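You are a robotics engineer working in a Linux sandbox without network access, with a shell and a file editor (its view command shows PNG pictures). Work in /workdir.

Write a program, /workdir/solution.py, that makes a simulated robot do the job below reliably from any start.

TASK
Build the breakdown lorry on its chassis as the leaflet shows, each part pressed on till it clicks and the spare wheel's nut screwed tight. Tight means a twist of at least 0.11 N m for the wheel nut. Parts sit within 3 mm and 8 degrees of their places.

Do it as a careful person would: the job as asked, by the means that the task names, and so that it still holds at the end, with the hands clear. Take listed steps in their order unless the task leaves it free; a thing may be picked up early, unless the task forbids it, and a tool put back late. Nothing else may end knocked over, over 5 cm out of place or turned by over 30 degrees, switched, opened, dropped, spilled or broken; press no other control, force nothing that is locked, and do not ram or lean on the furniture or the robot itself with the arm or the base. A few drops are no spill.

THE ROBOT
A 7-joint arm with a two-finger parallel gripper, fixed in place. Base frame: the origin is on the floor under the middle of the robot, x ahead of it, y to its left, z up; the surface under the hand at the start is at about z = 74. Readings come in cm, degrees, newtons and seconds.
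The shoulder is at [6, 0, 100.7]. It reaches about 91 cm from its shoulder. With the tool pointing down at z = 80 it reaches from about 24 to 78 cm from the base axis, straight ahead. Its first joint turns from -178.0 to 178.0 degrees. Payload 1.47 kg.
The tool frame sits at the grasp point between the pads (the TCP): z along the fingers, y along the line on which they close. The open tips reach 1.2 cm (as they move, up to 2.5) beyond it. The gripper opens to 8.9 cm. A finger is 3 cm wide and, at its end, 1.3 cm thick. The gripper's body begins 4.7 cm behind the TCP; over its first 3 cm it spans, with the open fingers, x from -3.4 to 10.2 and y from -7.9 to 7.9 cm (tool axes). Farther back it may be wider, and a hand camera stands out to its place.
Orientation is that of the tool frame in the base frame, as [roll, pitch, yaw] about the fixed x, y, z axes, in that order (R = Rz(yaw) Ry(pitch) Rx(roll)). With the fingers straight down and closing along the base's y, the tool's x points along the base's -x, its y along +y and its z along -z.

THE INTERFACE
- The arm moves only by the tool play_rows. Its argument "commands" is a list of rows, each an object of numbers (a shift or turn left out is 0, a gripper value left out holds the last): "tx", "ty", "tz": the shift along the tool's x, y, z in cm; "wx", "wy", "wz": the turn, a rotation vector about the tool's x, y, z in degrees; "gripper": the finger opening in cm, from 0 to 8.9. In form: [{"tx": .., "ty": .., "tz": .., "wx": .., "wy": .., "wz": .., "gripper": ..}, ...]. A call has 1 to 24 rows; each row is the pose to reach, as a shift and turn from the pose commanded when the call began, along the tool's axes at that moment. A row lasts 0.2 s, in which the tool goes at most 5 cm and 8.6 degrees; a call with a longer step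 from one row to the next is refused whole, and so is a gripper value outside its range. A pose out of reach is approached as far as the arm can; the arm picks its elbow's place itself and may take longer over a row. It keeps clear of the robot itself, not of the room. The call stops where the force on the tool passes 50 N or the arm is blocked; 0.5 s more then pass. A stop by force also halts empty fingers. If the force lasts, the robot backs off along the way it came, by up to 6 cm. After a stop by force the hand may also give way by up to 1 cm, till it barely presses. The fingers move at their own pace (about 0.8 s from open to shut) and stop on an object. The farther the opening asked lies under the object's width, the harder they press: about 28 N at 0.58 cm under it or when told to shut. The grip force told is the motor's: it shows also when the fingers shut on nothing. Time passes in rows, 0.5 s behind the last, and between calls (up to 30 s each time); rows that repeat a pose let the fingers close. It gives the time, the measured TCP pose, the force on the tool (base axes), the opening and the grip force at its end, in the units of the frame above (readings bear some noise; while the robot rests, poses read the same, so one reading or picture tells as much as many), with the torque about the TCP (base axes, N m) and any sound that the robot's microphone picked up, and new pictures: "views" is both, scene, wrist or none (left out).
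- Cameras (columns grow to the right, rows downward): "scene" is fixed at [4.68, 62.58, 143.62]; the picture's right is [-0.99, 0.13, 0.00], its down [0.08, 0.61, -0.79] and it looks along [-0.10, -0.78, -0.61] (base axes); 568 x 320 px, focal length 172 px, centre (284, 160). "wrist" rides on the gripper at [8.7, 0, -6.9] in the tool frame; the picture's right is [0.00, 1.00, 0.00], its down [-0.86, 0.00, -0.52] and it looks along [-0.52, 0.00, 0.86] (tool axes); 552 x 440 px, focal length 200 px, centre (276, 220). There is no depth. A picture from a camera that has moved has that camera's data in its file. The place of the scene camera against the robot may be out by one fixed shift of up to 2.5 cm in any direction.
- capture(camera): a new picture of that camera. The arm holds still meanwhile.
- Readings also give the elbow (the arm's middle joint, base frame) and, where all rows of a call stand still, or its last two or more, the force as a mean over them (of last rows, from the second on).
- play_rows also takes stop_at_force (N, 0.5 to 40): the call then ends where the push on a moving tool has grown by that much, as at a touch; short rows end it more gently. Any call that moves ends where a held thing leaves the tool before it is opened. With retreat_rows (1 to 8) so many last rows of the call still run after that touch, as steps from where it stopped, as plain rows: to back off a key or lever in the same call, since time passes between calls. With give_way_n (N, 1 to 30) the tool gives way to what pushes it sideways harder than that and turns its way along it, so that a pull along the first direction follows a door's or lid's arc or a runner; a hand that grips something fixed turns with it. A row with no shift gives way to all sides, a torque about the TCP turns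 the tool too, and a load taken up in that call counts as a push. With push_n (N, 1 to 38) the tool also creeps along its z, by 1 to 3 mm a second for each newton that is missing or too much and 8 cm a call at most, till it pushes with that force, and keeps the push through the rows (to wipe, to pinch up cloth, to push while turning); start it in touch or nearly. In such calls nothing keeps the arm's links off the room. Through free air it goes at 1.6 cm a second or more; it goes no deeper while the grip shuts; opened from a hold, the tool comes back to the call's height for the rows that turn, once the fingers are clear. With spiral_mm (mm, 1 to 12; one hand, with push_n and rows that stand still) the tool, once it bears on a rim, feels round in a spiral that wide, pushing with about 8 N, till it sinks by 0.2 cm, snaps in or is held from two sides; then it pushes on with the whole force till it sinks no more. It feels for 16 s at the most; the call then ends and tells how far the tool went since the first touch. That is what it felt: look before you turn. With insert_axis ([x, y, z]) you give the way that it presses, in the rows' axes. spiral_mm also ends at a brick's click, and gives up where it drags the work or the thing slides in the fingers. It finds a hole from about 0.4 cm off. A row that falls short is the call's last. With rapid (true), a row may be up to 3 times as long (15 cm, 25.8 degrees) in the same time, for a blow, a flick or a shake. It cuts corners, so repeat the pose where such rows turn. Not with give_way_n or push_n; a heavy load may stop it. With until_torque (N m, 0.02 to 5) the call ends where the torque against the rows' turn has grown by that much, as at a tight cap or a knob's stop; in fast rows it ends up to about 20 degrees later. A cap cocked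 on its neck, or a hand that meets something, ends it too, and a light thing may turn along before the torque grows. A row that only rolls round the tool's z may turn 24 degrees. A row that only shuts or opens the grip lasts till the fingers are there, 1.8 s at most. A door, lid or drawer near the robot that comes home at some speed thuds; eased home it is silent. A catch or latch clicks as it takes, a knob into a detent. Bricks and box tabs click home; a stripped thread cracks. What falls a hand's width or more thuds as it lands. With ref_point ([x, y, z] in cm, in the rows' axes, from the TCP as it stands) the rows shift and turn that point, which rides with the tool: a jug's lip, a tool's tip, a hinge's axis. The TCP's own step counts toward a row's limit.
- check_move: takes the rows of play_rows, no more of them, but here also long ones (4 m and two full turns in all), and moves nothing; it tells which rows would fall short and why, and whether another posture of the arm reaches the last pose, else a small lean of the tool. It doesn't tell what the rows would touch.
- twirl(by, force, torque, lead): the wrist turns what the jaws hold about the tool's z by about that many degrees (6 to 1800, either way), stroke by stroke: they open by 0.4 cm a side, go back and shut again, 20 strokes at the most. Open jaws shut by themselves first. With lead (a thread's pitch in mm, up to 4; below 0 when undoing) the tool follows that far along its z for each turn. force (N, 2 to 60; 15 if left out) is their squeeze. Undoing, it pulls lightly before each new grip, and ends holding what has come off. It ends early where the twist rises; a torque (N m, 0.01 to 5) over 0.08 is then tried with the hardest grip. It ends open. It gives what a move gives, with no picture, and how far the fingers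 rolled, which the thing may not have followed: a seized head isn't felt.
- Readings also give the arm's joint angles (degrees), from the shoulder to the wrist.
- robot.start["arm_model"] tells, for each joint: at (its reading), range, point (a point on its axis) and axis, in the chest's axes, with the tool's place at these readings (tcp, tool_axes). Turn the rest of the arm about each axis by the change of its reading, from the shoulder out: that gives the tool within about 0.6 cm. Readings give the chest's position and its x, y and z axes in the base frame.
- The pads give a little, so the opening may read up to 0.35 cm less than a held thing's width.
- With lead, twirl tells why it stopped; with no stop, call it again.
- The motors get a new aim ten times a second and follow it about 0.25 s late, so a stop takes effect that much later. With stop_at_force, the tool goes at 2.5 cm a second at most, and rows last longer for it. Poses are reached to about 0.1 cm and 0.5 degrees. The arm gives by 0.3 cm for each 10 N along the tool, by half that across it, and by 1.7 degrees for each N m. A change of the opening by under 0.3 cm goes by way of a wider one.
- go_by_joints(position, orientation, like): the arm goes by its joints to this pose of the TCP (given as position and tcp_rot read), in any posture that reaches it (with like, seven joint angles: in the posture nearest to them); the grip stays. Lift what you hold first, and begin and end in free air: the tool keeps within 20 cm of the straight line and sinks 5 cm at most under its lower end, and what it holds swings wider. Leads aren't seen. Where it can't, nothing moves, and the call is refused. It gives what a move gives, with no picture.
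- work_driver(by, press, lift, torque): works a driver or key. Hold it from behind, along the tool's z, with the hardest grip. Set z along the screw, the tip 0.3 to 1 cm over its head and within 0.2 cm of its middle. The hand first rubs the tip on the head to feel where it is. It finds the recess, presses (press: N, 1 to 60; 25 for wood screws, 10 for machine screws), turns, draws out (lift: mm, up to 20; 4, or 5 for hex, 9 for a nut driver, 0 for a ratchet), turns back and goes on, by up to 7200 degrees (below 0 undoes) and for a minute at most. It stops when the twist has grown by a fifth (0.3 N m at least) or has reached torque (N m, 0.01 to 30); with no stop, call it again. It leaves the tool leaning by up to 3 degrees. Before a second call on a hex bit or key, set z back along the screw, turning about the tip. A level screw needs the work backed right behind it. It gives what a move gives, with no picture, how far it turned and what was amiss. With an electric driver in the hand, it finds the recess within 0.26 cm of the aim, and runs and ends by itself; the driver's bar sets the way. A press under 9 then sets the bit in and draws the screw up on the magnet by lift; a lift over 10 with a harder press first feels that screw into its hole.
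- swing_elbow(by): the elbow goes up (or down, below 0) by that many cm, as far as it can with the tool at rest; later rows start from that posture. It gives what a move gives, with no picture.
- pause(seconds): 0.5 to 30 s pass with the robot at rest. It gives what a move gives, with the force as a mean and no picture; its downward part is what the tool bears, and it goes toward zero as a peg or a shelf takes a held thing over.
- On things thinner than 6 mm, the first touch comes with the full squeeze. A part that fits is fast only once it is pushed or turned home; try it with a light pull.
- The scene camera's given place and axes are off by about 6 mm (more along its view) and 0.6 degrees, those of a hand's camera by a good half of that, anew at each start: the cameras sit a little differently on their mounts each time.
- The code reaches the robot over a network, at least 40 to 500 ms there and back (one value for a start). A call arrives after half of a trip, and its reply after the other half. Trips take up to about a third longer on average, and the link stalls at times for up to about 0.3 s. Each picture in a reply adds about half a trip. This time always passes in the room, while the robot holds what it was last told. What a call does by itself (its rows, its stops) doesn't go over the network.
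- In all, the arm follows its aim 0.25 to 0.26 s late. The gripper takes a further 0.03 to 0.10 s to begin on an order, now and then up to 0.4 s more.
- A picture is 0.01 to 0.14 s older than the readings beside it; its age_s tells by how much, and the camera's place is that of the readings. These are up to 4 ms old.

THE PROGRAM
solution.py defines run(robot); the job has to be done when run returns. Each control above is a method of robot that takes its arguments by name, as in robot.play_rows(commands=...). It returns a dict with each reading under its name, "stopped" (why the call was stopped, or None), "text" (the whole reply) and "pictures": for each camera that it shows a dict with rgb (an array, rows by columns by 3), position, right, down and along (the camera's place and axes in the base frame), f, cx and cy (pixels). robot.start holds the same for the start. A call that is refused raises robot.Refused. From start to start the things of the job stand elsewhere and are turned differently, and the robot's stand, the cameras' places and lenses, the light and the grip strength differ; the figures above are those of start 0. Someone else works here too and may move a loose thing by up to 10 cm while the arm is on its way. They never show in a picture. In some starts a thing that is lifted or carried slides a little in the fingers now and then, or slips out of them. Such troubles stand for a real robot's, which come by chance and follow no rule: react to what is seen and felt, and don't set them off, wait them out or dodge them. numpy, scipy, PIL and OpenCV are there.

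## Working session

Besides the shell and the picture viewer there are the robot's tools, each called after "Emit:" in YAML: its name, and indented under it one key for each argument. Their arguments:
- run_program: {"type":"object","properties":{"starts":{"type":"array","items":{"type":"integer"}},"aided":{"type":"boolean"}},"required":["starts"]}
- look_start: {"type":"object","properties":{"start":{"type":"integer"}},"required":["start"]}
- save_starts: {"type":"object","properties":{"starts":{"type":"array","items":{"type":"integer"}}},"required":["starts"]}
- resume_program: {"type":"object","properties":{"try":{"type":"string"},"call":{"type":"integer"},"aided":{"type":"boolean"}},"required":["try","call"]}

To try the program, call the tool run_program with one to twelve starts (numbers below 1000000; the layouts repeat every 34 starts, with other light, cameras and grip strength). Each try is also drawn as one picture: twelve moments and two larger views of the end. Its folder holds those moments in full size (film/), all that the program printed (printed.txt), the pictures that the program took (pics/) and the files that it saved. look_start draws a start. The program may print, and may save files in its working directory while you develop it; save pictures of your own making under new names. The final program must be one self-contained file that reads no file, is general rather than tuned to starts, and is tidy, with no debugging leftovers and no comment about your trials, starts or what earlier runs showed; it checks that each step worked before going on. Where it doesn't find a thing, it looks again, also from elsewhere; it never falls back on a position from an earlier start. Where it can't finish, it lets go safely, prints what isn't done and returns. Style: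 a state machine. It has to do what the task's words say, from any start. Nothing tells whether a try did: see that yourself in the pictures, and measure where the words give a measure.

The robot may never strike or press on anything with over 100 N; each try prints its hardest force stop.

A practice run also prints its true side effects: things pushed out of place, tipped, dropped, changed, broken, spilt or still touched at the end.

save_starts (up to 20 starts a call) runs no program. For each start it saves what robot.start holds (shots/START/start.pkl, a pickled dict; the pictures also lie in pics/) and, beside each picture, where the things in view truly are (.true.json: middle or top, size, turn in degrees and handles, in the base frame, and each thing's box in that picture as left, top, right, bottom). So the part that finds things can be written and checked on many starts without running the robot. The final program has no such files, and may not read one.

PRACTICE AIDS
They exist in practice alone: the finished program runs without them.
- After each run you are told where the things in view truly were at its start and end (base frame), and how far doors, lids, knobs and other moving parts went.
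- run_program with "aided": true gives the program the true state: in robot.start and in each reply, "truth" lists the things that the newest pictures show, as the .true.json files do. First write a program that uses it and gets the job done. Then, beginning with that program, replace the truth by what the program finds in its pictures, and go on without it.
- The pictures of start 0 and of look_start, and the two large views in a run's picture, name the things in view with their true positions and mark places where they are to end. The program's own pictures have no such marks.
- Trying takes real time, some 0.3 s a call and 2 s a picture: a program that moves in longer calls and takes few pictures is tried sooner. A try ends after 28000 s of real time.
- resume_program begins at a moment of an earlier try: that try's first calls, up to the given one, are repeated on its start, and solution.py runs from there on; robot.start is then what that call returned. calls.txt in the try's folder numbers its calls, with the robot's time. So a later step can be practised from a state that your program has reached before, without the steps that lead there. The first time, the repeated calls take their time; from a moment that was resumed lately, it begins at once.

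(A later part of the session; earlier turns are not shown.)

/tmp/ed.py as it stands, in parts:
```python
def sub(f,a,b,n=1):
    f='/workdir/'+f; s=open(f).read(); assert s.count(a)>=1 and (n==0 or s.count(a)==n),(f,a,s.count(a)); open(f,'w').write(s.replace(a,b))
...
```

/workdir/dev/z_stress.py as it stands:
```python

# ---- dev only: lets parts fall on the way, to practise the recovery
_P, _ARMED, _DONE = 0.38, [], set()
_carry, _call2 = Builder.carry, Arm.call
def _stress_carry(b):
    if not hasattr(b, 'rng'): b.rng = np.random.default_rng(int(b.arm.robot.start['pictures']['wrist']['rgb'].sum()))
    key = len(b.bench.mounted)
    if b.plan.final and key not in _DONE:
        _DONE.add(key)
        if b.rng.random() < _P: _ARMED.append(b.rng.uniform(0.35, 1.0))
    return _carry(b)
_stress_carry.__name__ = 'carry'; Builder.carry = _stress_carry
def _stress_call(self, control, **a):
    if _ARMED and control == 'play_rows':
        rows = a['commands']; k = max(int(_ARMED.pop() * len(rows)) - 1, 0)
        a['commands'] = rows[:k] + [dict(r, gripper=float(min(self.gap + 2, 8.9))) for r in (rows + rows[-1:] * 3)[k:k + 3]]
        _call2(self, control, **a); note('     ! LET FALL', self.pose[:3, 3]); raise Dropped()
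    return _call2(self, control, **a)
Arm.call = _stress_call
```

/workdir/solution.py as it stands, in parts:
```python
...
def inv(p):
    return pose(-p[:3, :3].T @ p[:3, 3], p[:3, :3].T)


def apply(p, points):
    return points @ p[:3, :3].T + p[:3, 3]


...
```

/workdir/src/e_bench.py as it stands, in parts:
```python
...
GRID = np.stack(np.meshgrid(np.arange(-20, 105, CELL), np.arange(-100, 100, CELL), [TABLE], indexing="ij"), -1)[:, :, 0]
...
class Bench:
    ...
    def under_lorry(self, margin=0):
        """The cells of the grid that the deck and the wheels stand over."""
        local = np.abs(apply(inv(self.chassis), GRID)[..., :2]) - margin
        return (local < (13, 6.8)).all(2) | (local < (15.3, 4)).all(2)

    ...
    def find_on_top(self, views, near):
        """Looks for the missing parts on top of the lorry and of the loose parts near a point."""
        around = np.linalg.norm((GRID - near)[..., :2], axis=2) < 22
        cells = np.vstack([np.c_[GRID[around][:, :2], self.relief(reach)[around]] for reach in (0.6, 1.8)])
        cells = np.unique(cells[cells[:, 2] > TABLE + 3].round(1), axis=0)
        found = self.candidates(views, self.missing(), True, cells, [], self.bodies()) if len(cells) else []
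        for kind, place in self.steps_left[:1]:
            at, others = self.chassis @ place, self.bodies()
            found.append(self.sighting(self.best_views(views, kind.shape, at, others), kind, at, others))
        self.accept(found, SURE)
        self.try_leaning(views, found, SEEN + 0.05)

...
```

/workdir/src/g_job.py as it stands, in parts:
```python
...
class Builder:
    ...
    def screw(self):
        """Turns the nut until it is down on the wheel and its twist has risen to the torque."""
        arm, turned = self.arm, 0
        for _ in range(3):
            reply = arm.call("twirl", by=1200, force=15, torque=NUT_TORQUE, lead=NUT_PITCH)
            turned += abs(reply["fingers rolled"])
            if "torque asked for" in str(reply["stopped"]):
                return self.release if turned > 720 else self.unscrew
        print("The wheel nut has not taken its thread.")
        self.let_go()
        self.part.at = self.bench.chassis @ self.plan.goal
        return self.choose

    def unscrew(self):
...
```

```bash
cd /workdir; cat /tmp/env.sh; cat /tmp/ed.py; cat dev/z_debug.py; ls dev runs | head -120; cat dev/summ.py
```

```text
export OPENBLAS_NUM_THREADS=1 MALLOC_MMAP_THRESHOLD_=1000000000 MALLOC_TRIM_THRESHOLD_=1000000000
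def sub(f,a,b,n=1):
    f='/workdir/'+f; s=open(f).read(); assert s.count(a)>=1 and (n==0 or s.count(a)==n),(f,a,s.count(a)); open(f,'w').write(s.replace(a,b))
def between(f,a,b,new):
    f='/workdir/'+f; s=open(f).read(); i=s.index(a); j=s.index(b,i) if b else len(s); open(f,'w').write(s[:i]+new+s[j:])


# ===================== dev only
import pickle as _pk, time as _tm, traceback as _tb, base64 as _b64, zlib as _zl
np.set_printoptions(precision=2, suppress=True, linewidth=200)
_LOG, _OUT, _B, _SNAP = [], [], [], []
_RESUME = None
_TN = {'lorry seat': 'seat', 'lorry cab': 'cab', 'front bumper': 'bumper', 'lorry bonnet': 'bonnet'}
_OX = {'dashboard': -.36, 'bumper': .15, 'bonnet': .07, 'crane jib': -1.3}
def note(*a):
    _OUT.append(' '.join(str(x) for x in a))
    with open('trace.txt', 'a') as f: f.write(_OUT[-1] + '\n')
def _true(b, kind, near):
    T = [t for t in b.arm.reply.get('truth', []) if _TN.get(t['name'], t['name']) == kind.name]
    if not T: return ''
    t = min(T, key=lambda t: np.linalg.norm(np.array(t['centre']) - apply(near, kind.shape.middle))); R = rot(Z * t['yaw'])
    at = pose(np.array([*t['centre'][:2], t['foot_top_z'][0]]) + R @ (X * _OX.get(kind.name, 0)), R)
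    d = min(((wrap(heading(near[:, 0]) - heading((at @ w)[:, 0]))) for w in kind.twins), key=abs)
    if t['tilt'] > 45: return f"mid-true {apply(near, kind.shape.middle) - t['centre']} tilt {t['tilt']}"
    return f"est-true {near[:3, 3] - at[:3, 3]} {0 if kind.round else d:.1f} tilt {t['tilt']}"
_call = Arm.call
def _logged(self, control, **a):
    t0 = _tm.time(); before = self.reply
    try: return _call(self, control, **a)
    finally:
        r = self.reply; b = _B[0]; b.calls += r is not before; b.wait += _tm.time() - t0
        if r is not before and (r.get('stopped') or r.get('heard') or 'left the tool' in r['text'] or 'spiral_mm' in a):
            note('     !', b.calls, b.state, str(r.get('stopped'))[:48], r.get('heard'), r['ft_force'], r['position'], 'LEFT' * ('left the tool' in r['text']))
Arm.call = _logged
def _state(b):
    B = b.bench
    return dict(state=b.state, call=b.calls, mount=b.camera.mount, held=b.hold and b.hold.pose, hold=b.hold and dict(b.hold.__dict__, shape=None), part=b.part and (b.part.kind.name, b.part.at), index=B.loose.index(b.part) if b.part in B.loose else None,
                plan=b.plan and (b.plan.grasp.tool, b.plan.grasp.width, b.plan.goal, b.plan.rest), entry=b.plan and (b.plan.grasp.entry, b.plan.grasp.span), tries=b.tries, last_seen=b.last_seen, stand=B.stand, chassis=B.chassis, loose=[(p.kind.name, p.at, p.score) for p in B.loose],
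                mounted=[(k.name, p) for k, p in B.mounted], trays=[(r.high, a) for r, a in B.trays], table=None if B.table is None else _zl.compress(np.packbits(B.table).tobytes()))
def restore(B, d):
    B.chassis = d['chassis']; B.stand = d.get('stand', d['chassis']); B.trays = [(TRAY_RIM, a) for h, a in d['trays']]
    B.table = None if d['table'] is None else np.unpackbits(np.frombuffer(_zl.decompress(d['table']), np.uint8))[:GRID[..., 0].size].reshape(GRID.shape[:2]) > 0
    B.rebuild([(KINDS[n], p) for n, p in d['mounted']])
    B.loose = [Part(KINDS[n], a, s) for n, a, s in d['loose']]
_pic = Builder.picture
def _picture(self):
    v = _pic(self)
    _LOG.append(dict(_state(self), jpg=cv2.imencode('.png', v.rgb)[1], f=v.f, tool=v.tool, gap=v.gap, truth=self.arm.reply.get('truth')))
    return v
Builder.picture = _picture
def _wrap(name):
    f = getattr(Builder, name)
    def g(b):
        c0 = b.calls; b.state = name; _SNAP.append(_state(b)); p = b.part; ch = b.bench.chassis; before = {id(q): q for q in b.bench.loose}
        try: nxt = f(b)
        except Exception as e:
            note(f'[{b.calls} {b.arm.reply["t"]:.0f}s] {name} RAISED {e!r} {b.arm.joints} {b.arm.pose[:3, 3]} spare {b.arm.spare_reach(b.arm.pose):.1f}'); isinstance(e, (Blocked, Dropped, Unfinished)) or note(_tb.format_exc()); raise
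        x = ''
        if name == 'survey' and b.bench.chassis is not None: x = f"{b.bench.chassis[:3, 3]} {heading(b.bench.chassis[:, 0]):.1f} mount {twist_from(CAMERA_MOUNT, b.camera.mount)} missing {[k.name for k in b.bench.missing()]}"
        if name == 'choose' and b.part: x = f'==== {b.part.kind.name} try {b.tries}'
        if name in ('locate', 'search', 'look_round', 'look_under'):
            now = {id(q): q for q in b.bench.loose}
            x = ' '.join([f'-{q.kind.name}' for i, q in before.items() if i not in now] + [f'+{q.kind.name}{q.middle}up{q.at[2, 2]:.1f}s{q.score:.2f}' for i, q in now.items() if i not in before])
        if name == 'locate' and p in b.bench.loose: x += f" views {len(b.views)} score {p.score:.2f} up {p.at[2, 2]:.2f} {_true(b, p.kind, p.at)}"
        if name in ('prepare', 'bring_near') and b.plan: g_ = b.plan.grasp; x = f"final {b.plan.final} w {g_.width:.1f} q {g_.quality:.2f} skew {apart(g_.tool, g_.entry)[1]:.0f} lean {lean(p.at @ g_.entry):.0f} tip {apply(g_.tool, Z * tip_reach(g_.width))}"
        if name == 'grip': x = f"gap {b.arm.gap} force {b.arm.reply['finger_force']} w {b.plan and b.plan.grasp.width}"
        if name == 'align' and b.hold is not None: x = f"chassis {twist_from(ch, b.bench.chassis)[[0, 1, 5]]} {_true(b, p.kind, b.arm.pose @ b.hold.pose)}"
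        if name in ('press', 'screw', 'feel') and b.hold is not None: x = f"off {b.arm.pose[:3, 3] - b.target()[:3, 3]} F {b.arm.reply['ft_force']}"
        if name in ('square_up',): x = _true(b, p.kind, b.arm.pose @ b.hold.pose)
        if name == 'lift' and b.calls - c0 > 1: x = f'HIDDEN {b.calls - c0}'
        if name in ('release', 'check_stack'): x = _true(b, p.kind, b.bench.chassis @ b.plan.goal)
        x += ''.join(_X); _X.clear()
        if x or nxt is None or name not in ('carry', 'approach', 'begin', 'lift') or name == 'approach' and nxt != b.grip: note(f'[{b.calls} {b.arm.reply["t"]:.0f}s] {name}>{nxt and nxt.__name__} {x}')
        return nxt
    g.__name__ = name; setattr(Builder, name, g)
for _n in 'begin survey choose search locate bring_near prepare approach grip carry align set_down press feel back_off put_back screw unscrew look_round release dropped recover give_up inspect lift square_up press_again check_stack look_under'.split():
    if hasattr(Builder, _n): _wrap(_n)
_X = []
def _spy(owner, name, show):
    f = owner[name] if isinstance(owner, dict) else getattr(owner, name)
    def g(*a, **k):
        r = f(*a, **k); _X.append(show(r, *a)); return r
    owner.__setitem__(name, g) if isinstance(owner, dict) else setattr(owner, name, g)
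_spy(Bench, 'study', lambda r, *a: f' lead {r:.0f}')
_spy(Bench, 'still_mounted', lambda r, B, v: f' kept {len(r)}/{len(B.mounted)}')
_spy(Bench, 'shows_mounted', lambda r, *a: f' shown {r:.2f}')
_spy(Hold, 'update', lambda r, h, v: f' hand {r:.2f} n{len(h.points)}' + ('' if np.allclose(h.pose, h.first) else f' SLID {twist_from(h.first, h.pose)[[0, 2, 4]]}'))
_spy(Bench, 'way_out', lambda r, *a: f' OUT {r}' if r.any() else '')
_spy(globals(), 'calibrate', lambda r, *a: f' cal {r[1]:.2f}')
_spy(globals(), 'track', lambda r, v, sh, *a: f' track {r[1]:.2f}' if sh is _B[0].bench.built and _B[0].state != 'survey' else '')
_spy(globals(), 'judge', lambda r, *a: f' above {r[0]:.2f}' if _B[0].state == 'approach' else '')
_spy(Hold, 'follow_roll', lambda r, h, v: f' roll {heading((inv(inv(_B[0].plan.grasp.tool)) @ h.pose)[:, 0]):.1f}')
_spy(globals(), 'foot_roll', lambda r, *a: f' foot {r:.1f}')
_spy(Arm, 'call', lambda r, s, c: f" twirl {r['fingers rolled']} {r['stopped']}" if c == 'twirl' else '')
_init = Builder.__init__
def _i(self, robot):
    self.calls = self.wait = 0; self.state = ''; _B[:] = [self]
    d = _RESUME and _pk.loads(_b64.b64decode(_RESUME))
    if d: robot.start.update(d['model']) if 'arm_model' not in robot.start else None
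    _init(self, robot); self.model = {k: robot.start[k] for k in ('arm_model', 'chest position')}
    if d:
        restore(self.bench, d); self.camera.mount, self.tries, self.calls = d['mount'], d['tries'], d['call']
        if d.get('hold'): self.hold = Hold.__new__(Hold); self.hold.__dict__ = d['hold']
        self.part = None if d['index'] is None else self.bench.loose[d['index']]
        if self.hold: self.hold.shape = self.part.kind.shape
        self.plan = d['plan'] and Plan(Grasp(d['plan'][0], d['plan'][1], 0, *(d.get('entry') or ())), *d['plan'][2:])
        self.begin = getattr(self, d['state']); self.last_seen = d.get('last_seen'); self.lorry_lost = False
Builder.__init__ = _i
_run = run
def run(robot):
    t0 = _tm.time()
    try: _run(robot)
    except Exception: note(_tb.format_exc()); print(_tb.format_exc()[-400:])
    b = _B[0]
    _pk.dump(_LOG, open('views.pkl', 'wb')); _pk.dump((_SNAP, b.model), open('snaps.pkl', 'wb'))
    print(f'mounted {len(b.bench.mounted)} pics {len(_LOG)} real {_tm.time() - t0:.0f}s waiting {b.wait:.0f}s')
dev:
after.py
ba.py
base.py
build.sh
cal14_cam.pkl
cal14_tool.pkl
case.py
col.pkl
ext.py
falls.py
fing.py
fitcha.py
fitlib.py
fitparts.py
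fits.pkl
kin0.py
lay.py
lay_a.png
lay_b.png
lib.py
m_collect.py
mounts.pkl
parts_sheet.py
q1.py
q2.py
q3.py
q4.py
q5.py
q6.py
q7.py
q8.py
q9.py
r1.py
r2.py
r3.py
r4.py
r5.py
r6.py
r7.py
r8.py
rect.py
resume.py
rows.pkl
sheet.py
show.py
summ.py
t_acc.py
t_cal.py
t_close.py
t_col.py
t_colplot.py
t_dbg.py
t_find.py
t_find2.py
t_hand.py
t_handshow.py
t_insp.py
t_mem.py
t_ov.py
t_plan.py
t_rest.py
t_rows.py
t_short.py
t_show.py
t_study.py
tab.py
up.py
v.png
v1.png
v2.png
v3.png
z_debug.py
z_stress.py

runs:
002_start1
004_start6
005_start6
006_start14
007_start14
008_start9
009_start0
009_start12
009_start13
009_start14
009_start16
009_start17
009_start19
009_start22
009_start25
009_start27
009_start28
009_start6
010_start17
011_start0
011_start12
011_start14
011_start19
011_start22
011_start25
012_start0
012_start12
012_start14
012_start19
012_start22
012_start25
012_start28
012_start33
013_start12
014_start1
014_start10
014_start11
014_start2
014_start28
014_start3
014_start33
014_start4
014_start5
014_start7
# summ.py batch: statistics and the unusual lines of the traces
import sys,glob,re,collections,numpy as np
np.set_printoptions(precision=2,suppress=True,linewidth=200)
S=collections.defaultdict(list)
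for f in sorted(glob.glob(f'/workdir/runs/{sys.argv[1]}_start*/trace.txt')):
    run=f.split('start')[1].split('/')[0]; kind=''; odd=[]
    for l in open(f):
        m=re.search(r'==== (.*) try (\d+)',l)
        if m: kind=m[1]
        for key in('score','above','hand','track','shown','cal'):
            for x in re.findall(rf' {key} (-?[\d.]+)',l): S[key].append((float(x),run,kind))
        x=re.findall(r' lead (-?[\d.]+|inf)',l)
        if x: S['lead'].append((float(x[-1]),run,kind))
        if re.search(r'RAISED|>(bring_near|back_off|put_back|search|look_round|set_down|unscrew|survey|give_up)|(grip|prepare)>choose|LEFT| pop|! \d+ (release|approach|carry|lift) stop|press_again|thud|crack|Traceback|askew|check_stack>prepare',l) and 'begin' not in l:
            odd.append(f'  {kind}: '+re.sub(r'\s+',' ',l)[:170])
    if len(sys.argv)>2 and (run in sys.argv[2:] or 'all' in sys.argv): print(run); print('\n'.join(odd[:25]))
for k,v in S.items():
    v.sort(); print(k,len(v),np.percentile([x[0] for x in v],[10,50]),[f'{a:g} {r} {n}' for a,r,n in v[:5]])
```

```bash
cd /workdir; cat src/d_sight.py; cat dev/r8.py dev/after.py
```

```text
# ---------------------------------------------------- fitting shapes to pictures

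GAMMA = 2.2


class Camera:
    """The wrist camera; its mount on the hand is refined by calibration."""

    def __init__(self):
        self.mount = CAMERA_MOUNT

    def aimed(self, point, yaw, distance, lean=0, row=-0.25):
        """The tool pose that shows a point from that distance; row is its slope below the optical axis."""
        turn = facing_down(yaw) @ rot(Y * lean)
        return pose(point - turn @ apply(self.mount, distance * unit(np.array([0, row, 1]))), turn)


class View:
    """One wrist picture."""

    def __init__(self, camera, picture, tool, gap):
        self.camera, self.tool, self.gap, self.rgb = camera, tool, gap, picture["rgb"]
        self.f, self.centre = picture["f"], np.array([picture["cx"], picture["cy"]]) - 0.5
        self.log = np.log(cv2.GaussianBlur(self.rgb.astype(np.float32), (0, 0), 0.6) + 25)
        self.fingers = Shape(finger_solids(gap), 9)
        self.frame = np.zeros(self.rgb.shape[:2], np.uint8)
        self.frame[3:int(0.8 * len(self.frame)), 3:-3] = 1
        self.free = self.frame > cv2.dilate(self.cover([(self.fingers, tool)]), np.ones((7, 7)))

    @property
    def pose(self):
        return self.tool @ self.camera.mount

    @property
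    def eye(self):
        return self.pose[:3, 3]

    @cached_property
    def paints(self):
        """How well each pixel matches each paint, taking the table for neutral."""
        r, g, b = np.moveaxis(self.log[::4, ::4], 2, 0)
        neutral = self.free[::4, ::4] & (r - b < 0.5) & (np.abs(g - (r + b) / 2 - 0.03) < 0.09) & (g > 4.5)
        white = np.median(self.rgb[::4, ::4][neutral], axis=0) if neutral.sum() > 200 else np.array([190, 168, 138])
        r, g, b = np.moveaxis((np.exp(self.log) - 25) / white.astype(np.float32), 2, 0)
        light = np.maximum(np.maximum(r, g), b)
        chroma = (r - g + 1j * ((r + g) / 2 - b)) / (light + 0.08)
        maps = []
        for near, far, width, (dark, bright), worth in PAINTS.values():
            near, run = complex(*near), complex(*far) - complex(*near)
            place = (chroma - near) / run
            off = np.abs(place - np.clip(place.real, 0, 1)) * abs(run) / width
            maps.append(worth * np.exp(-off ** 2 / 2) * np.clip(np.minimum(light - dark, bright - light) * 4 + 0.7, 0, 1))
        maps = np.array(maps, np.float16)
        glare = self.rgb.min(2) > 225
        maps[:, glare] = np.maximum(maps[:, glare], 0.5)
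        return maps

    @cached_property
    def bare(self):
        return self.paints[[COLOURS.index("tray"), COLOURS.index("table")]].astype(np.float32).max(0)

    @cached_property
    def grain(self):
        """The strength and doubled angle of the edges near each pixel, as a complex number."""
        gradient = (cv2.Sobel(self.log, -1, 1, 0) + 1j * cv2.Sobel(self.log, -1, 0, 1)) / 8
        square, power = (gradient ** 2).sum(2), (np.abs(gradient) ** 2).sum(2)
        real, imaginary, power = (cv2.GaussianBlur(layer, (0, 0), 1.0) for layer in (square.real, square.imag, power))
        return (real + 1j * imaginary) / (power + 0.08 ** 2)

    def project(self, points):
        local = apply(inv(self.pose), points)
        return local[..., :2] / np.maximum(local[..., 2:], 0.5) * self.f + self.centre

    def cover(self, bodies):
        """The mask of the pixels that some (shape, pose) pairs cover."""
        mask = np.zeros_like(self.frame)
        for shape, at in bodies:
            for corners in shape.solids:
                cv2.fillConvexPoly(mask, cv2.convexHull(self.project(apply(at, corners)).round().astype(np.int32)), 1)
        return mask

    @staticmethod
    def pick(image, pixels):
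        """The image's values at the nearest pixels."""
        column = np.clip(pixels[..., 0] + 0.5, 0, image.shape[1] - 1).astype(int)
        return image[np.clip(pixels[..., 1] + 0.5, 0, image.shape[0] - 1).astype(int), column]

    def shows(self, points, others=()):
        """Which points are in the picture and hidden neither by the hand nor by the other (shape, pose) pairs."""
        pixels, local = self.project(points), apply(inv(self.tool), points)
        shown = self.pick(self.free, pixels)
        between_pads = ~shown & (self.pick(self.frame, pixels) > 0) & (local[:, 2] < tip_reach(self.gap) + 1)
        shown[between_pads] = ~self.fingers.hides(local[between_pads], self.camera.mount[:3, 3], -0.03)
        for shape, at in others:
            sight, centre = points[shown] - self.eye, apply(at, shape.middle) - self.eye
            near = np.flatnonzero(shown)[np.linalg.norm(np.cross(unit(sight), centre), axis=1) < shape.radius]
            shown[near] = ~shape.hides(apply(inv(at), points[near]), apply(inv(at), self.eye))
        return shown

    def contrast(self, pixels, normals, reach):
        """The relative and the linear change of light across short edges, at half-pixel steps up to reach either way."""
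        steps = np.arange(-reach - 1, reach + 1.01, 0.5)[None, :, None, None]
        sideways = np.array([-1, 0, 1])[None, None, :, None] * (normals[:, ::-1] * (1, -1))[:, None, None]
        grid = (pixels[:, None, None] + steps * normals[:, None, None] + sideways).astype(np.float32)
        flat = grid.reshape(len(pixels), -1, 2)
        colours = cv2.remap(self.log, flat[..., 0], flat[..., 1], cv2.INTER_CUBIC, borderMode=cv2.BORDER_REPLICATE)
        colours = colours.reshape(*grid.shape[:3], 3).mean(2)
        return [np.linalg.norm(scale[:, 2:] - scale[:, :-2], axis=2) for scale in (colours, np.exp(GAMMA * colours))]


def crowding(pixels, length):
    """How many edges run close together at each of their samples."""
    if not len(pixels):
        return 1
    column, row = (pixels - pixels.min(0) + 4).astype(int).T
    ink = np.zeros((row.max() + 5, column.max() + 5))
    np.add.at(ink, (row, column), length)
    return np.maximum(3.5 * cv2.GaussianBlur(ink, (0, 0), 1.4)[row, column], 1)


class Edges:
    """The edges of a shape that a view should show, each with the nearest edge found in the picture."""

    def __init__(self, view, shape, at, reach, others=()):
        index, outline = shape.edges_seen(apply(inv(at), view.eye))
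        shown = view.shows(apply(at, shape.edge[index]), others)
        index, outline = index[shown], outline[shown]
        self.points = apply(at, shape.edge[index])
        pixels = view.project(self.points)
        along = view.project(self.points + 0.01 * shape.along[index] @ at[:3, :3].T) - pixels
        normals = unit(along)[:, ::-1] * (1, -1)
        length = np.minimum(np.linalg.norm(along, axis=1) * 100 * shape.length[index], 3)
        self.size = length / crowding(pixels, length) * np.where(outline, 1, 0.6)
        local = apply(inv(view.pose), self.points)
        slope = np.c_[normals, -(normals * local[:, :2]).sum(1) / local[:, 2]] * view.f / local[:, 2:]
        self.slope = slope @ view.pose[:3, :3].T
        self.aligned = (view.pick(view.grain, pixels) * (normals @ (1, -1j)) ** 2)
        self.steps = np.arange(-reach, reach + 0.01, 0.5)
        self.contrast, linear = view.contrast(pixels, normals, reach) if len(index) else np.zeros((2, 0, len(self.steps) + 2))
        self._search(linear, self.contrast[:, 1:-1], self.steps, reach)

    def _search(self, linear, relative, steps, reach):
        """Blur leaves the peak of the linear change in place; the relative change tells how strong the edge is."""
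        before, here, after = linear[:, :-2], linear[:, 1:-1], linear[:, 2:]
        merit = ((here >= before) & (here > after)) * np.sqrt(relative) * np.exp(-(steps / reach) ** 2)
        best = np.arange(len(merit)), merit.argmax(1)
        bend = np.minimum(before[best] - 2 * here[best] + after[best], -1e-6)
        self.offset = steps[best[1]] + np.clip(0.25 * (before[best] - after[best]) / bend, -0.5, 0.5)
        self.strength = np.where(merit[best] > 0, relative[best], 0)

    def weights(self, scale):
        return self.size * np.clip(self.strength / 0.15 - 0.2, 0, 1) / (1 + (self.offset / scale) ** 2)

    def jacobian(self, origin):
        """Pixels moved per cm of shift and per degree of turn about the origin."""
        return np.c_[self.slope, np.radians(np.cross(self.points - origin, self.slope))]

    def merit(self, origin, twists):
        """For each twist of the shape, how much contrast its edges would lie on."""
        gain = self.size[:, None] * self.contrast / (self.contrast + 0.15)
        gain[:, [0, -1]] = gain.mean(1, keepdims=True)
        jacobian, merits = self.jacobian(origin), []
        for some in np.array_split(twists, len(twists) // 500 + 1):
            step = np.clip(np.rint(2 * (jacobian @ some.T - self.steps[0])) + 1, 0, gain.shape[1] - 1)
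            merits.append(np.take_along_axis(gain, step.astype(int), 1).sum(0))
        return np.concatenate(merits)

    def support(self):
        """The length of edge that the picture confirms."""
        aligned = np.clip(self.aligned.real / (np.abs(self.aligned) + 1e-3) * 1.5 - 0.3, 0, 1)
        return self.size @ (aligned * np.clip(self.strength / 0.08 - 0.3, 0, 1) * np.exp(-(self.offset / 1.1) ** 2))


def stiffness(spread, axes=np.eye(3), lever=np.zeros(3)):
    """A prior on twists, from its standard deviations along and about some axes at a lever from the origin."""
    frame = np.kron(np.eye(len(spread) // 3), axes.T)
    frame[:3, 3:6] = axes.T @ np.radians(np.cross(np.eye(3), lever)).T
    return frame.T @ np.diag(np.array(spread, float) ** -2) @ frame


def twist_from(anchor, at):
    return np.r_[at[:3, 3] - anchor[:3, 3], rotvec(at @ inv(anchor))]


def twist_grid(spans, count=9):
    return np.array(list(itertools.product(*[np.linspace(-span, span, count if span else 1) for span in spans])))


def snap_to(views, shape, at, twists, others=(), reach=12):
    """The best of many twists of a pose."""
    merit = sum(Edges(view, shape, at, reach, others).merit(at[:3, 3], twists) for view in views)
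    return nudged(at, twists[merit.argmax()])


def confirmed(seen):
    return sum(edges.support() for edges in seen) / (sum(edges.size.sum() for edges in seen) + 10)


def fit(views, shape, start, prior, others=(), reaches=(4, 3, 2, 1.5, 1.5)):
    """The pose near start at which the shape's edges lie on those of the pictures, and the share confirmed."""
    at = start
    for reach in reaches:
        seen = [Edges(view, shape, at, reach, others) for view in views]
        normal, pull = prior.copy(), -prior @ twist_from(start, at)
        for edges in seen:
            jacobian = edges.jacobian(at[:3, 3])
            weighted = jacobian.T * edges.weights(reach / 3)
            normal, pull = normal + weighted @ jacobian, pull + weighted @ edges.offset
        at = nudged(at, np.linalg.solve(normal, pull))
    return at, confirmed(seen)


def track(views, shape, start, others):
    """Follows a thing that may have been pushed a little over the table. Returns its pose and the share confirmed."""
    prior, fits = stiffness((0.3, 0.3, 0.001, 0.001, 0.001, 0.5)), []
    for twists, reach in ((twist_grid((0.3, 0.3, 0, 0, 0, 0.8), 5), 8), (twist_grid((1.2, 1.2, 0, 0, 0, 3), 13), 20)):
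        fits.append(fit(views, shape, snap_to(views, shape, start, twists, others, reach), prior, others, (3, 2, 1.5, 1.5)))
        if fits[-1][1] > 0.5:
            break
    return max(fits, key=lambda pair: pair[1])


def calibrate(views, lorry, chassis):
    """Fits the lorry and the camera's mount together. Returns the chassis' pose and the share confirmed."""
    camera, start, first_mount = views[0].camera, chassis, views[0].camera.mount
    alone = []
    for view in views:
        at = snap_to([view], lorry, chassis, twist_grid((1.2, 1.2, 0.9, 0, 0, 2.4)), reach=18)
        at = snap_to([view], lorry, at, twist_grid((0.4, 0.4, 0.4, 0, 0, 0.8), 7), reach=8)
        alone.append(fit([view], lorry, at, stiffness((1, 1, 1, 0.1, 0.1, 1)))[0])
    prior = stiffness((9, 9, 0.02, 0.01, 0.01, 9, 0.3, 0.3, 0.3, 0.1, 0.1, 0.1))
    for reach in (2, 3, 2, 2, 1.5, 1.5):
        seen = [Edges(view, lorry, at, reach) for view, at in zip(views, alone)]
        normal, pull = prior.copy(), -prior @ np.r_[twist_from(start, chassis), twist_from(first_mount, camera.mount)]
        for view, edges, at in zip(views, seen, alone):
            by_chassis = edges.jacobian(chassis[:3, 3])
            jacobian = np.c_[by_chassis, -edges.jacobian(view.eye) @ np.kron(np.eye(2), view.tool[:3, :3])]
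            weighted = jacobian.T * edges.weights(reach / 3)
            normal += weighted @ jacobian
            pull += weighted @ (edges.offset + by_chassis @ twist_from(chassis, at))
        step = np.linalg.solve(normal, pull)
        chassis, camera.mount = nudged(chassis, step[:6]), nudged(camera.mount, step[6:])
        alone = [chassis] * len(views)
    return chassis, confirmed(seen)


def patches(view, shape, at, others):
    """For the face samples that a view shows: their area in pixels, how well each has its paint, how bare each looks."""
    index = shape.skin_seen(apply(inv(at), view.eye))
    index = index[view.shows(apply(at, shape.skin[index]), others)]
    points = apply(at, shape.skin[index])
    sight, pixels = view.eye - points, view.project(points)
    facing = (unit(sight) * (shape.skin_normal[index] @ at[:3, :3].T)).sum(1)
    colours = view.pick(np.moveaxis(view.paints, 0, 2), pixels).astype(float)
    return (facing * (0.3 * view.f) ** 2 / (sight ** 2).sum(1),
            colours[range(len(index)), shape.skin_colour[index]], view.pick(view.bare, pixels))


def stands_out(views, shape, at, others):
    """How much of the band round a shape's outline is bare table or tray, or belongs to something known."""
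    bare = []
    for view in views:
        outline = view.cover([(shape, at)])
        band = (cv2.dilate(outline, np.ones((9, 9))) > cv2.dilate(outline, np.ones((5, 5)))) & view.free
        bare.append(np.maximum(view.bare[band], 0.6 * view.cover(others)[band]))
    return np.concatenate(bare + [[0]]).mean()


def judge(views, shape, at, others=()):
    """How well the pictures bear out a shape at a pose: a score from 0 to 1, and the weight of the evidence."""
    seen = [Edges(view, shape, at, 1.5, others) for view in views]
    area, match, bare = np.hstack([patches(view, shape, at, others) for view in views])
    score = confirmed(seen) ** 0.6 * (area @ match / (area.sum() + 1e-6)) ** 0.4
    weight = sum(edges.support() - 0.4 * edges.size.sum() for edges in seen)
    return score, weight + 0.25 * area @ np.log((match + 0.2) / (np.maximum(bare, 0.3) + 0.2))


def likeness(view, clear, shape, turn, places):
    """A quick verdict on a shape in one attitude at many places: the sum of matches and the count of samples."""
    directions, edges, runs, faces, paints = shape.aspects
    local = (view.pose[:3, :3].T @ turn).astype(np.float32)
    origins = apply(inv(view.pose), places).astype(np.float32)
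    aspect = ((origins + local @ shape.middle) @ local @ directions.T).argmin(1)
    points = (np.concatenate([edges, faces], 1).astype(np.float32) @ local.T)[aspect] + origins[:, None]
    flat = points[..., :2] / np.maximum(points[..., 2:], 1)
    height, width = clear.shape
    column, row = np.moveaxis((flat * view.f + (view.centre + 0.5).astype(np.float32)).astype(np.int32), 2, 0)
    pixel = np.clip(row, 0, height - 1) * width + np.clip(column, 0, width - 1)
    count = edges.shape[1]
    run = (runs.astype(np.float32) @ local.T)[aspect]
    run = run[..., 0] + 1j * run[..., 1] - (flat[:, :count, 0] + 1j * flat[:, :count, 1]) * run[..., 2]
    on_edge = -(view.grain.take(pixel[:, :count]) * run.conj() ** 2).real / (np.abs(run) ** 2 + 1e-3)
    on_face = view.paints.take(paints[aspect] * height * width + pixel[:, count:])
    shown = clear.take(pixel)
    return (np.c_[on_edge, on_face] * shown).sum(1), shown.sum(1)


def likely_poses(sights, shape, attitudes, cells, count):
    """The best few poses of a shape over cells of a surface. A sight is a view, its clear pixels and its cells."""
    poses, merits = [], []
    for attitude in attitudes:
        at = shifted(attitude, apply(attitude, shape.middle) * (-1, -1, 0))
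        total, samples = np.zeros(len(cells)), np.full(len(cells), 12.0)
        for view, clear, mine in sights:
            matches, shown = likeness(view, clear, shape, at[:3, :3], cells[mine] + at[:3, 3])
            total[mine] += matches
            samples[mine] += shown
        poses.append(at)
        merits.append(total / samples)
    merits, found = np.array(merits), []
    turns = np.array(poses)[:, :3, :3]
    for _ in range(count):
        attitude, cell = np.unravel_index(merits.argmax(), merits.shape)
        found.append((merits[attitude, cell], shifted(poses[attitude], cells[cell])))
        alike = (turns * turns[attitude]).sum((1, 2)) > 1 + 2 * np.cos(np.radians(40))
        near = np.linalg.norm(cells - cells[cell], axis=1) < 0.5 * shape.radius + 0.5
        merits[np.ix_(alike, near)] = -1
        merits[:, near] -= 0.025
    return [at for merit, at in found if merit > max(0.25, found[0][0] - 0.25)]


def foot_roll(views, at, others=()):
    """How far the square foot of a stack is turned from a pose."""
    prior, others = stiffness((0.1, 0.1, 0.1, 0.01, 0.01, 30)), [*others, (STACK_STEM, at)]
    fits = [fit(views, STACK_FOOT, at @ spin(Z, guess), prior, others, (3, 2, 1.5, 1.5)) for guess in range(-36, 37, 12)]
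    rolls = [((heading((inv(at) @ found)[:, 0]) + 45) % 90 - 45, share) for found, share in fits if share > 0.3]
    return max(rolls, key=lambda pair: pair[1] - 0.004 * abs(pair[0]), default=(0, 0))[0]


class Hold:
    """How a part sits between the pads: its pose in the tool frame, and its edges as they looked when it was gripped."""

    def __init__(self, view, shape, held):
        self.shape, self.first, self.pose = shape, held, held
        self.pivot = Z * (tip_reach(view.gap) - 0.6)
        at = view.tool @ held
        eye = apply(inv(at), view.eye)
        surface = apply(at, np.vstack([shape.skin[shape.skin_seen(eye)], shape.edge[shape.edges_seen(eye)[0]]]))
        mask = cv2.dilate(view.cover([(shape, at)]), np.ones((3, 3))) & view.frame & (np.abs(view.grain) > 0.3)
        pixels = np.argwhere(mask)[:, ::-1]
        depth = apply(inv(view.pose), surface[KDTree(view.project(surface)).query(pixels)[1]])[:, 2:]
        points = apply(view.pose, np.c_[(pixels - view.centre) / view.f, np.ones(len(pixels))] * depth)
        beside = [view.shows(points + s * 0.1 * view.tool[:3, 1]) for s in SIDES]
        chosen = np.flatnonzero(beside[0] & beside[1])
        chosen = chosen[::len(chosen) // 900 + 1]
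        self.points, self.grain = apply(inv(view.tool), points[chosen]), view.pick(view.grain, pixels[chosen])

    def update(self, view):
        """Follows the part if it has slid down or swung between the pads. Returns how well it is recognised."""
        down = unit(-view.tool[2, :3] * (1, 0, 1))
        slides = np.array([a * down + b * X for a in np.arange(-0.3, 1.6, 0.06) for b in (0, -0.15, 0.15, -0.3, 0.3)])
        motions, matches = [], []
        for swing in np.arange(-25, 26):
            turn = pose(self.pivot) @ spin(Y, swing) @ pose(-self.pivot)
            pixels = view.project(apply(view.tool, apply(turn, self.points) + slides[:, None]))
            match = (view.pick(view.grain, pixels) @ self.grain.conj()).real / ((np.abs(self.grain) ** 2).sum() + 1)
            cost = 0.004 * abs(swing) + 0.05 * np.linalg.norm(slides, axis=1) + 0.25 * np.abs(np.cross(slides, down)[:, 1])
            motions.append(shifted(turn, slides[(match - cost).argmax()]))
            matches.append((match - cost).max())
        now = view.pick(view.grain, view.project(apply(view.tool @ self.pose @ inv(self.first), self.points)))
        unmoved = (now @ self.grain.conj()).real / ((np.abs(self.grain) ** 2).sum() + 1)
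        moved = motions[np.argmax(matches)] @ self.first
        before, after = (judge([view], self.shape, view.tool @ held)[0] for held in (self.pose, moved))
        if max(matches) > unmoved + 0.04 and after > before - 0.12:
            self.pose = moved
            return max(matches)
        return max(unmoved, before - 0.25)

    def follow_roll(self, view):
        """Follows a stack that has rolled about its own axis."""
        roll = spin(Z, foot_roll([view], view.tool @ self.pose))
        self.first, self.pose = self.first @ roll, self.pose @ roll
# replay a finder on the recorded views of one state
from lib import *
import lib
def group(run,call,state):
    L=load(run); i=[k for k,d in enumerate(L) if d['call']>call and d['state']==state][0]; G=[]
    while i<len(L) and L[i]['state']==state and len(G)<{'look_round':3}.get(state,99): G.append(L[i]); i+=1
    return G
def test(run,call,state,name,near=None):
    G=group(run,call,state); V=[light_view(d) for d in G]; _,B=scene(G[0]); t=time.time()
    T=[t_ for d in G for t_ in true_of(d,name)]; T=min(T,key=lambda t:np.linalg.norm(np.array(t['centre'][:2])-near)) if near else T[0]
    B.loose=[p for p in B.loose if p.kind.name!=name or p.score>.56]; before=list(B.loose); log=[]
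    acc=B.accept
    def spy(found,least):
        good=[p for p in found if p.kind.name==name and np.linalg.norm(p.middle-T['centre'])<1.5]
        log.append(f"({max([p.score for p in good],default=0):.2f}/{max([p.score for p in found],default=0):.2f}>{least:.2f})"); acc(found,least)
    B.accept=spy
    if state=='look_round':
        B.review(V,SURE); log.append('top'); B.find_on_top(V,V[1].eye+V[1].pose[:3,2]*28); log.append('rest'); B.find_parts(V,SEEN)
    else: B.find_under_lorry(V)
    print(run,call,state,name,T['centre'],T['tilt'],len(V),*log,'\n    ',*[f'-{p.kind.name}' for p in before if p not in B.loose],*[f'+{p.kind.name} {p.middle} tilt {between(p.at[2,:3],Z):.0f} s{p.score:.2f}' for p in B.loose if p not in before],f'{time.time()-t:.0f}s',flush=True)
if __name__=='__main__':
    from multiprocessing import Pool
    with Pool(2) as P: P.starmap(test,eval(sys.argv[1]),1)
# after.py run [n] [k]: the trace from the k-th last fall on
import sys,re
L=open(f'/workdir/runs/{sys.argv[1]}/trace.txt').read().split('\n'); n=int(sys.argv[2]) if len(sys.argv)>2 else 30; k=int(sys.argv[3]) if len(sys.argv)>3 else 1
I=[i for i,l in enumerate(L) if 'LET FALL' in l or 'LEFT' in l]; print('=====',sys.argv[1])
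out=[re.sub(r'\s+',' ',l)[:165] for l in L[I[-k]:] if not re.search(r'choose>|dropped>|carry RAISED Dropped|^\s*File|^\s+[a-z~^]|grip>lift',l)]
print('\n'.join(out[:n]))
```

```bash
cd /workdir; . /tmp/env.sh; python - <<'E'
exec(open('/tmp/ed.py').read())
sub('src/e_bench.py','''        """Looks for the missing parts on top of the lorry and of the loose parts near a point."""
        around = np.linalg.norm((GRID - near)[..., :2], axis=2) < 22
''','''        """Looks for the missing parts on top of the deck, of what is mounted and of the loose parts near a point."""
        over_wheels = self.under_lorry(margin=2) & (np.abs(apply(inv(self.chassis), GRID)[..., 1]) > 4)
        around = (np.linalg.norm((GRID - near)[..., :2], axis=2) < 22) & ~over_wheels
''')
sub('src/g_job.py','''        arm, turned = self.arm, 0
        for _ in range(3):''','''        arm, turned, start = self.arm, 0, self.arm.pose @ self.hold.pose
        for _ in range(3):''')
sub('src/g_job.py','''        self.part.at = self.bench.chassis @ self.plan.goal
        return self.choose
''','''        self.part.at, self.views = start, []
        return self.bring_near
''')
E
sed -i 's/^_P, _ARMED, _DONE = 0.38/_P, _ARMED, _DONE = 0.25/' dev/z_stress.py
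sh dev/build.sh final; python -m pyflakes solution.py 2>&1 | head; awk 'length>130' solution.py | wc -l; rm -rf /tmp/src_035; cp -r src /tmp/src_035; sh dev/build.sh; cat dev/z_stress.py >> solution.py
```

```text
2277 solution.py
python3.13: No module named pyflakes
0
2388 solution.py
```

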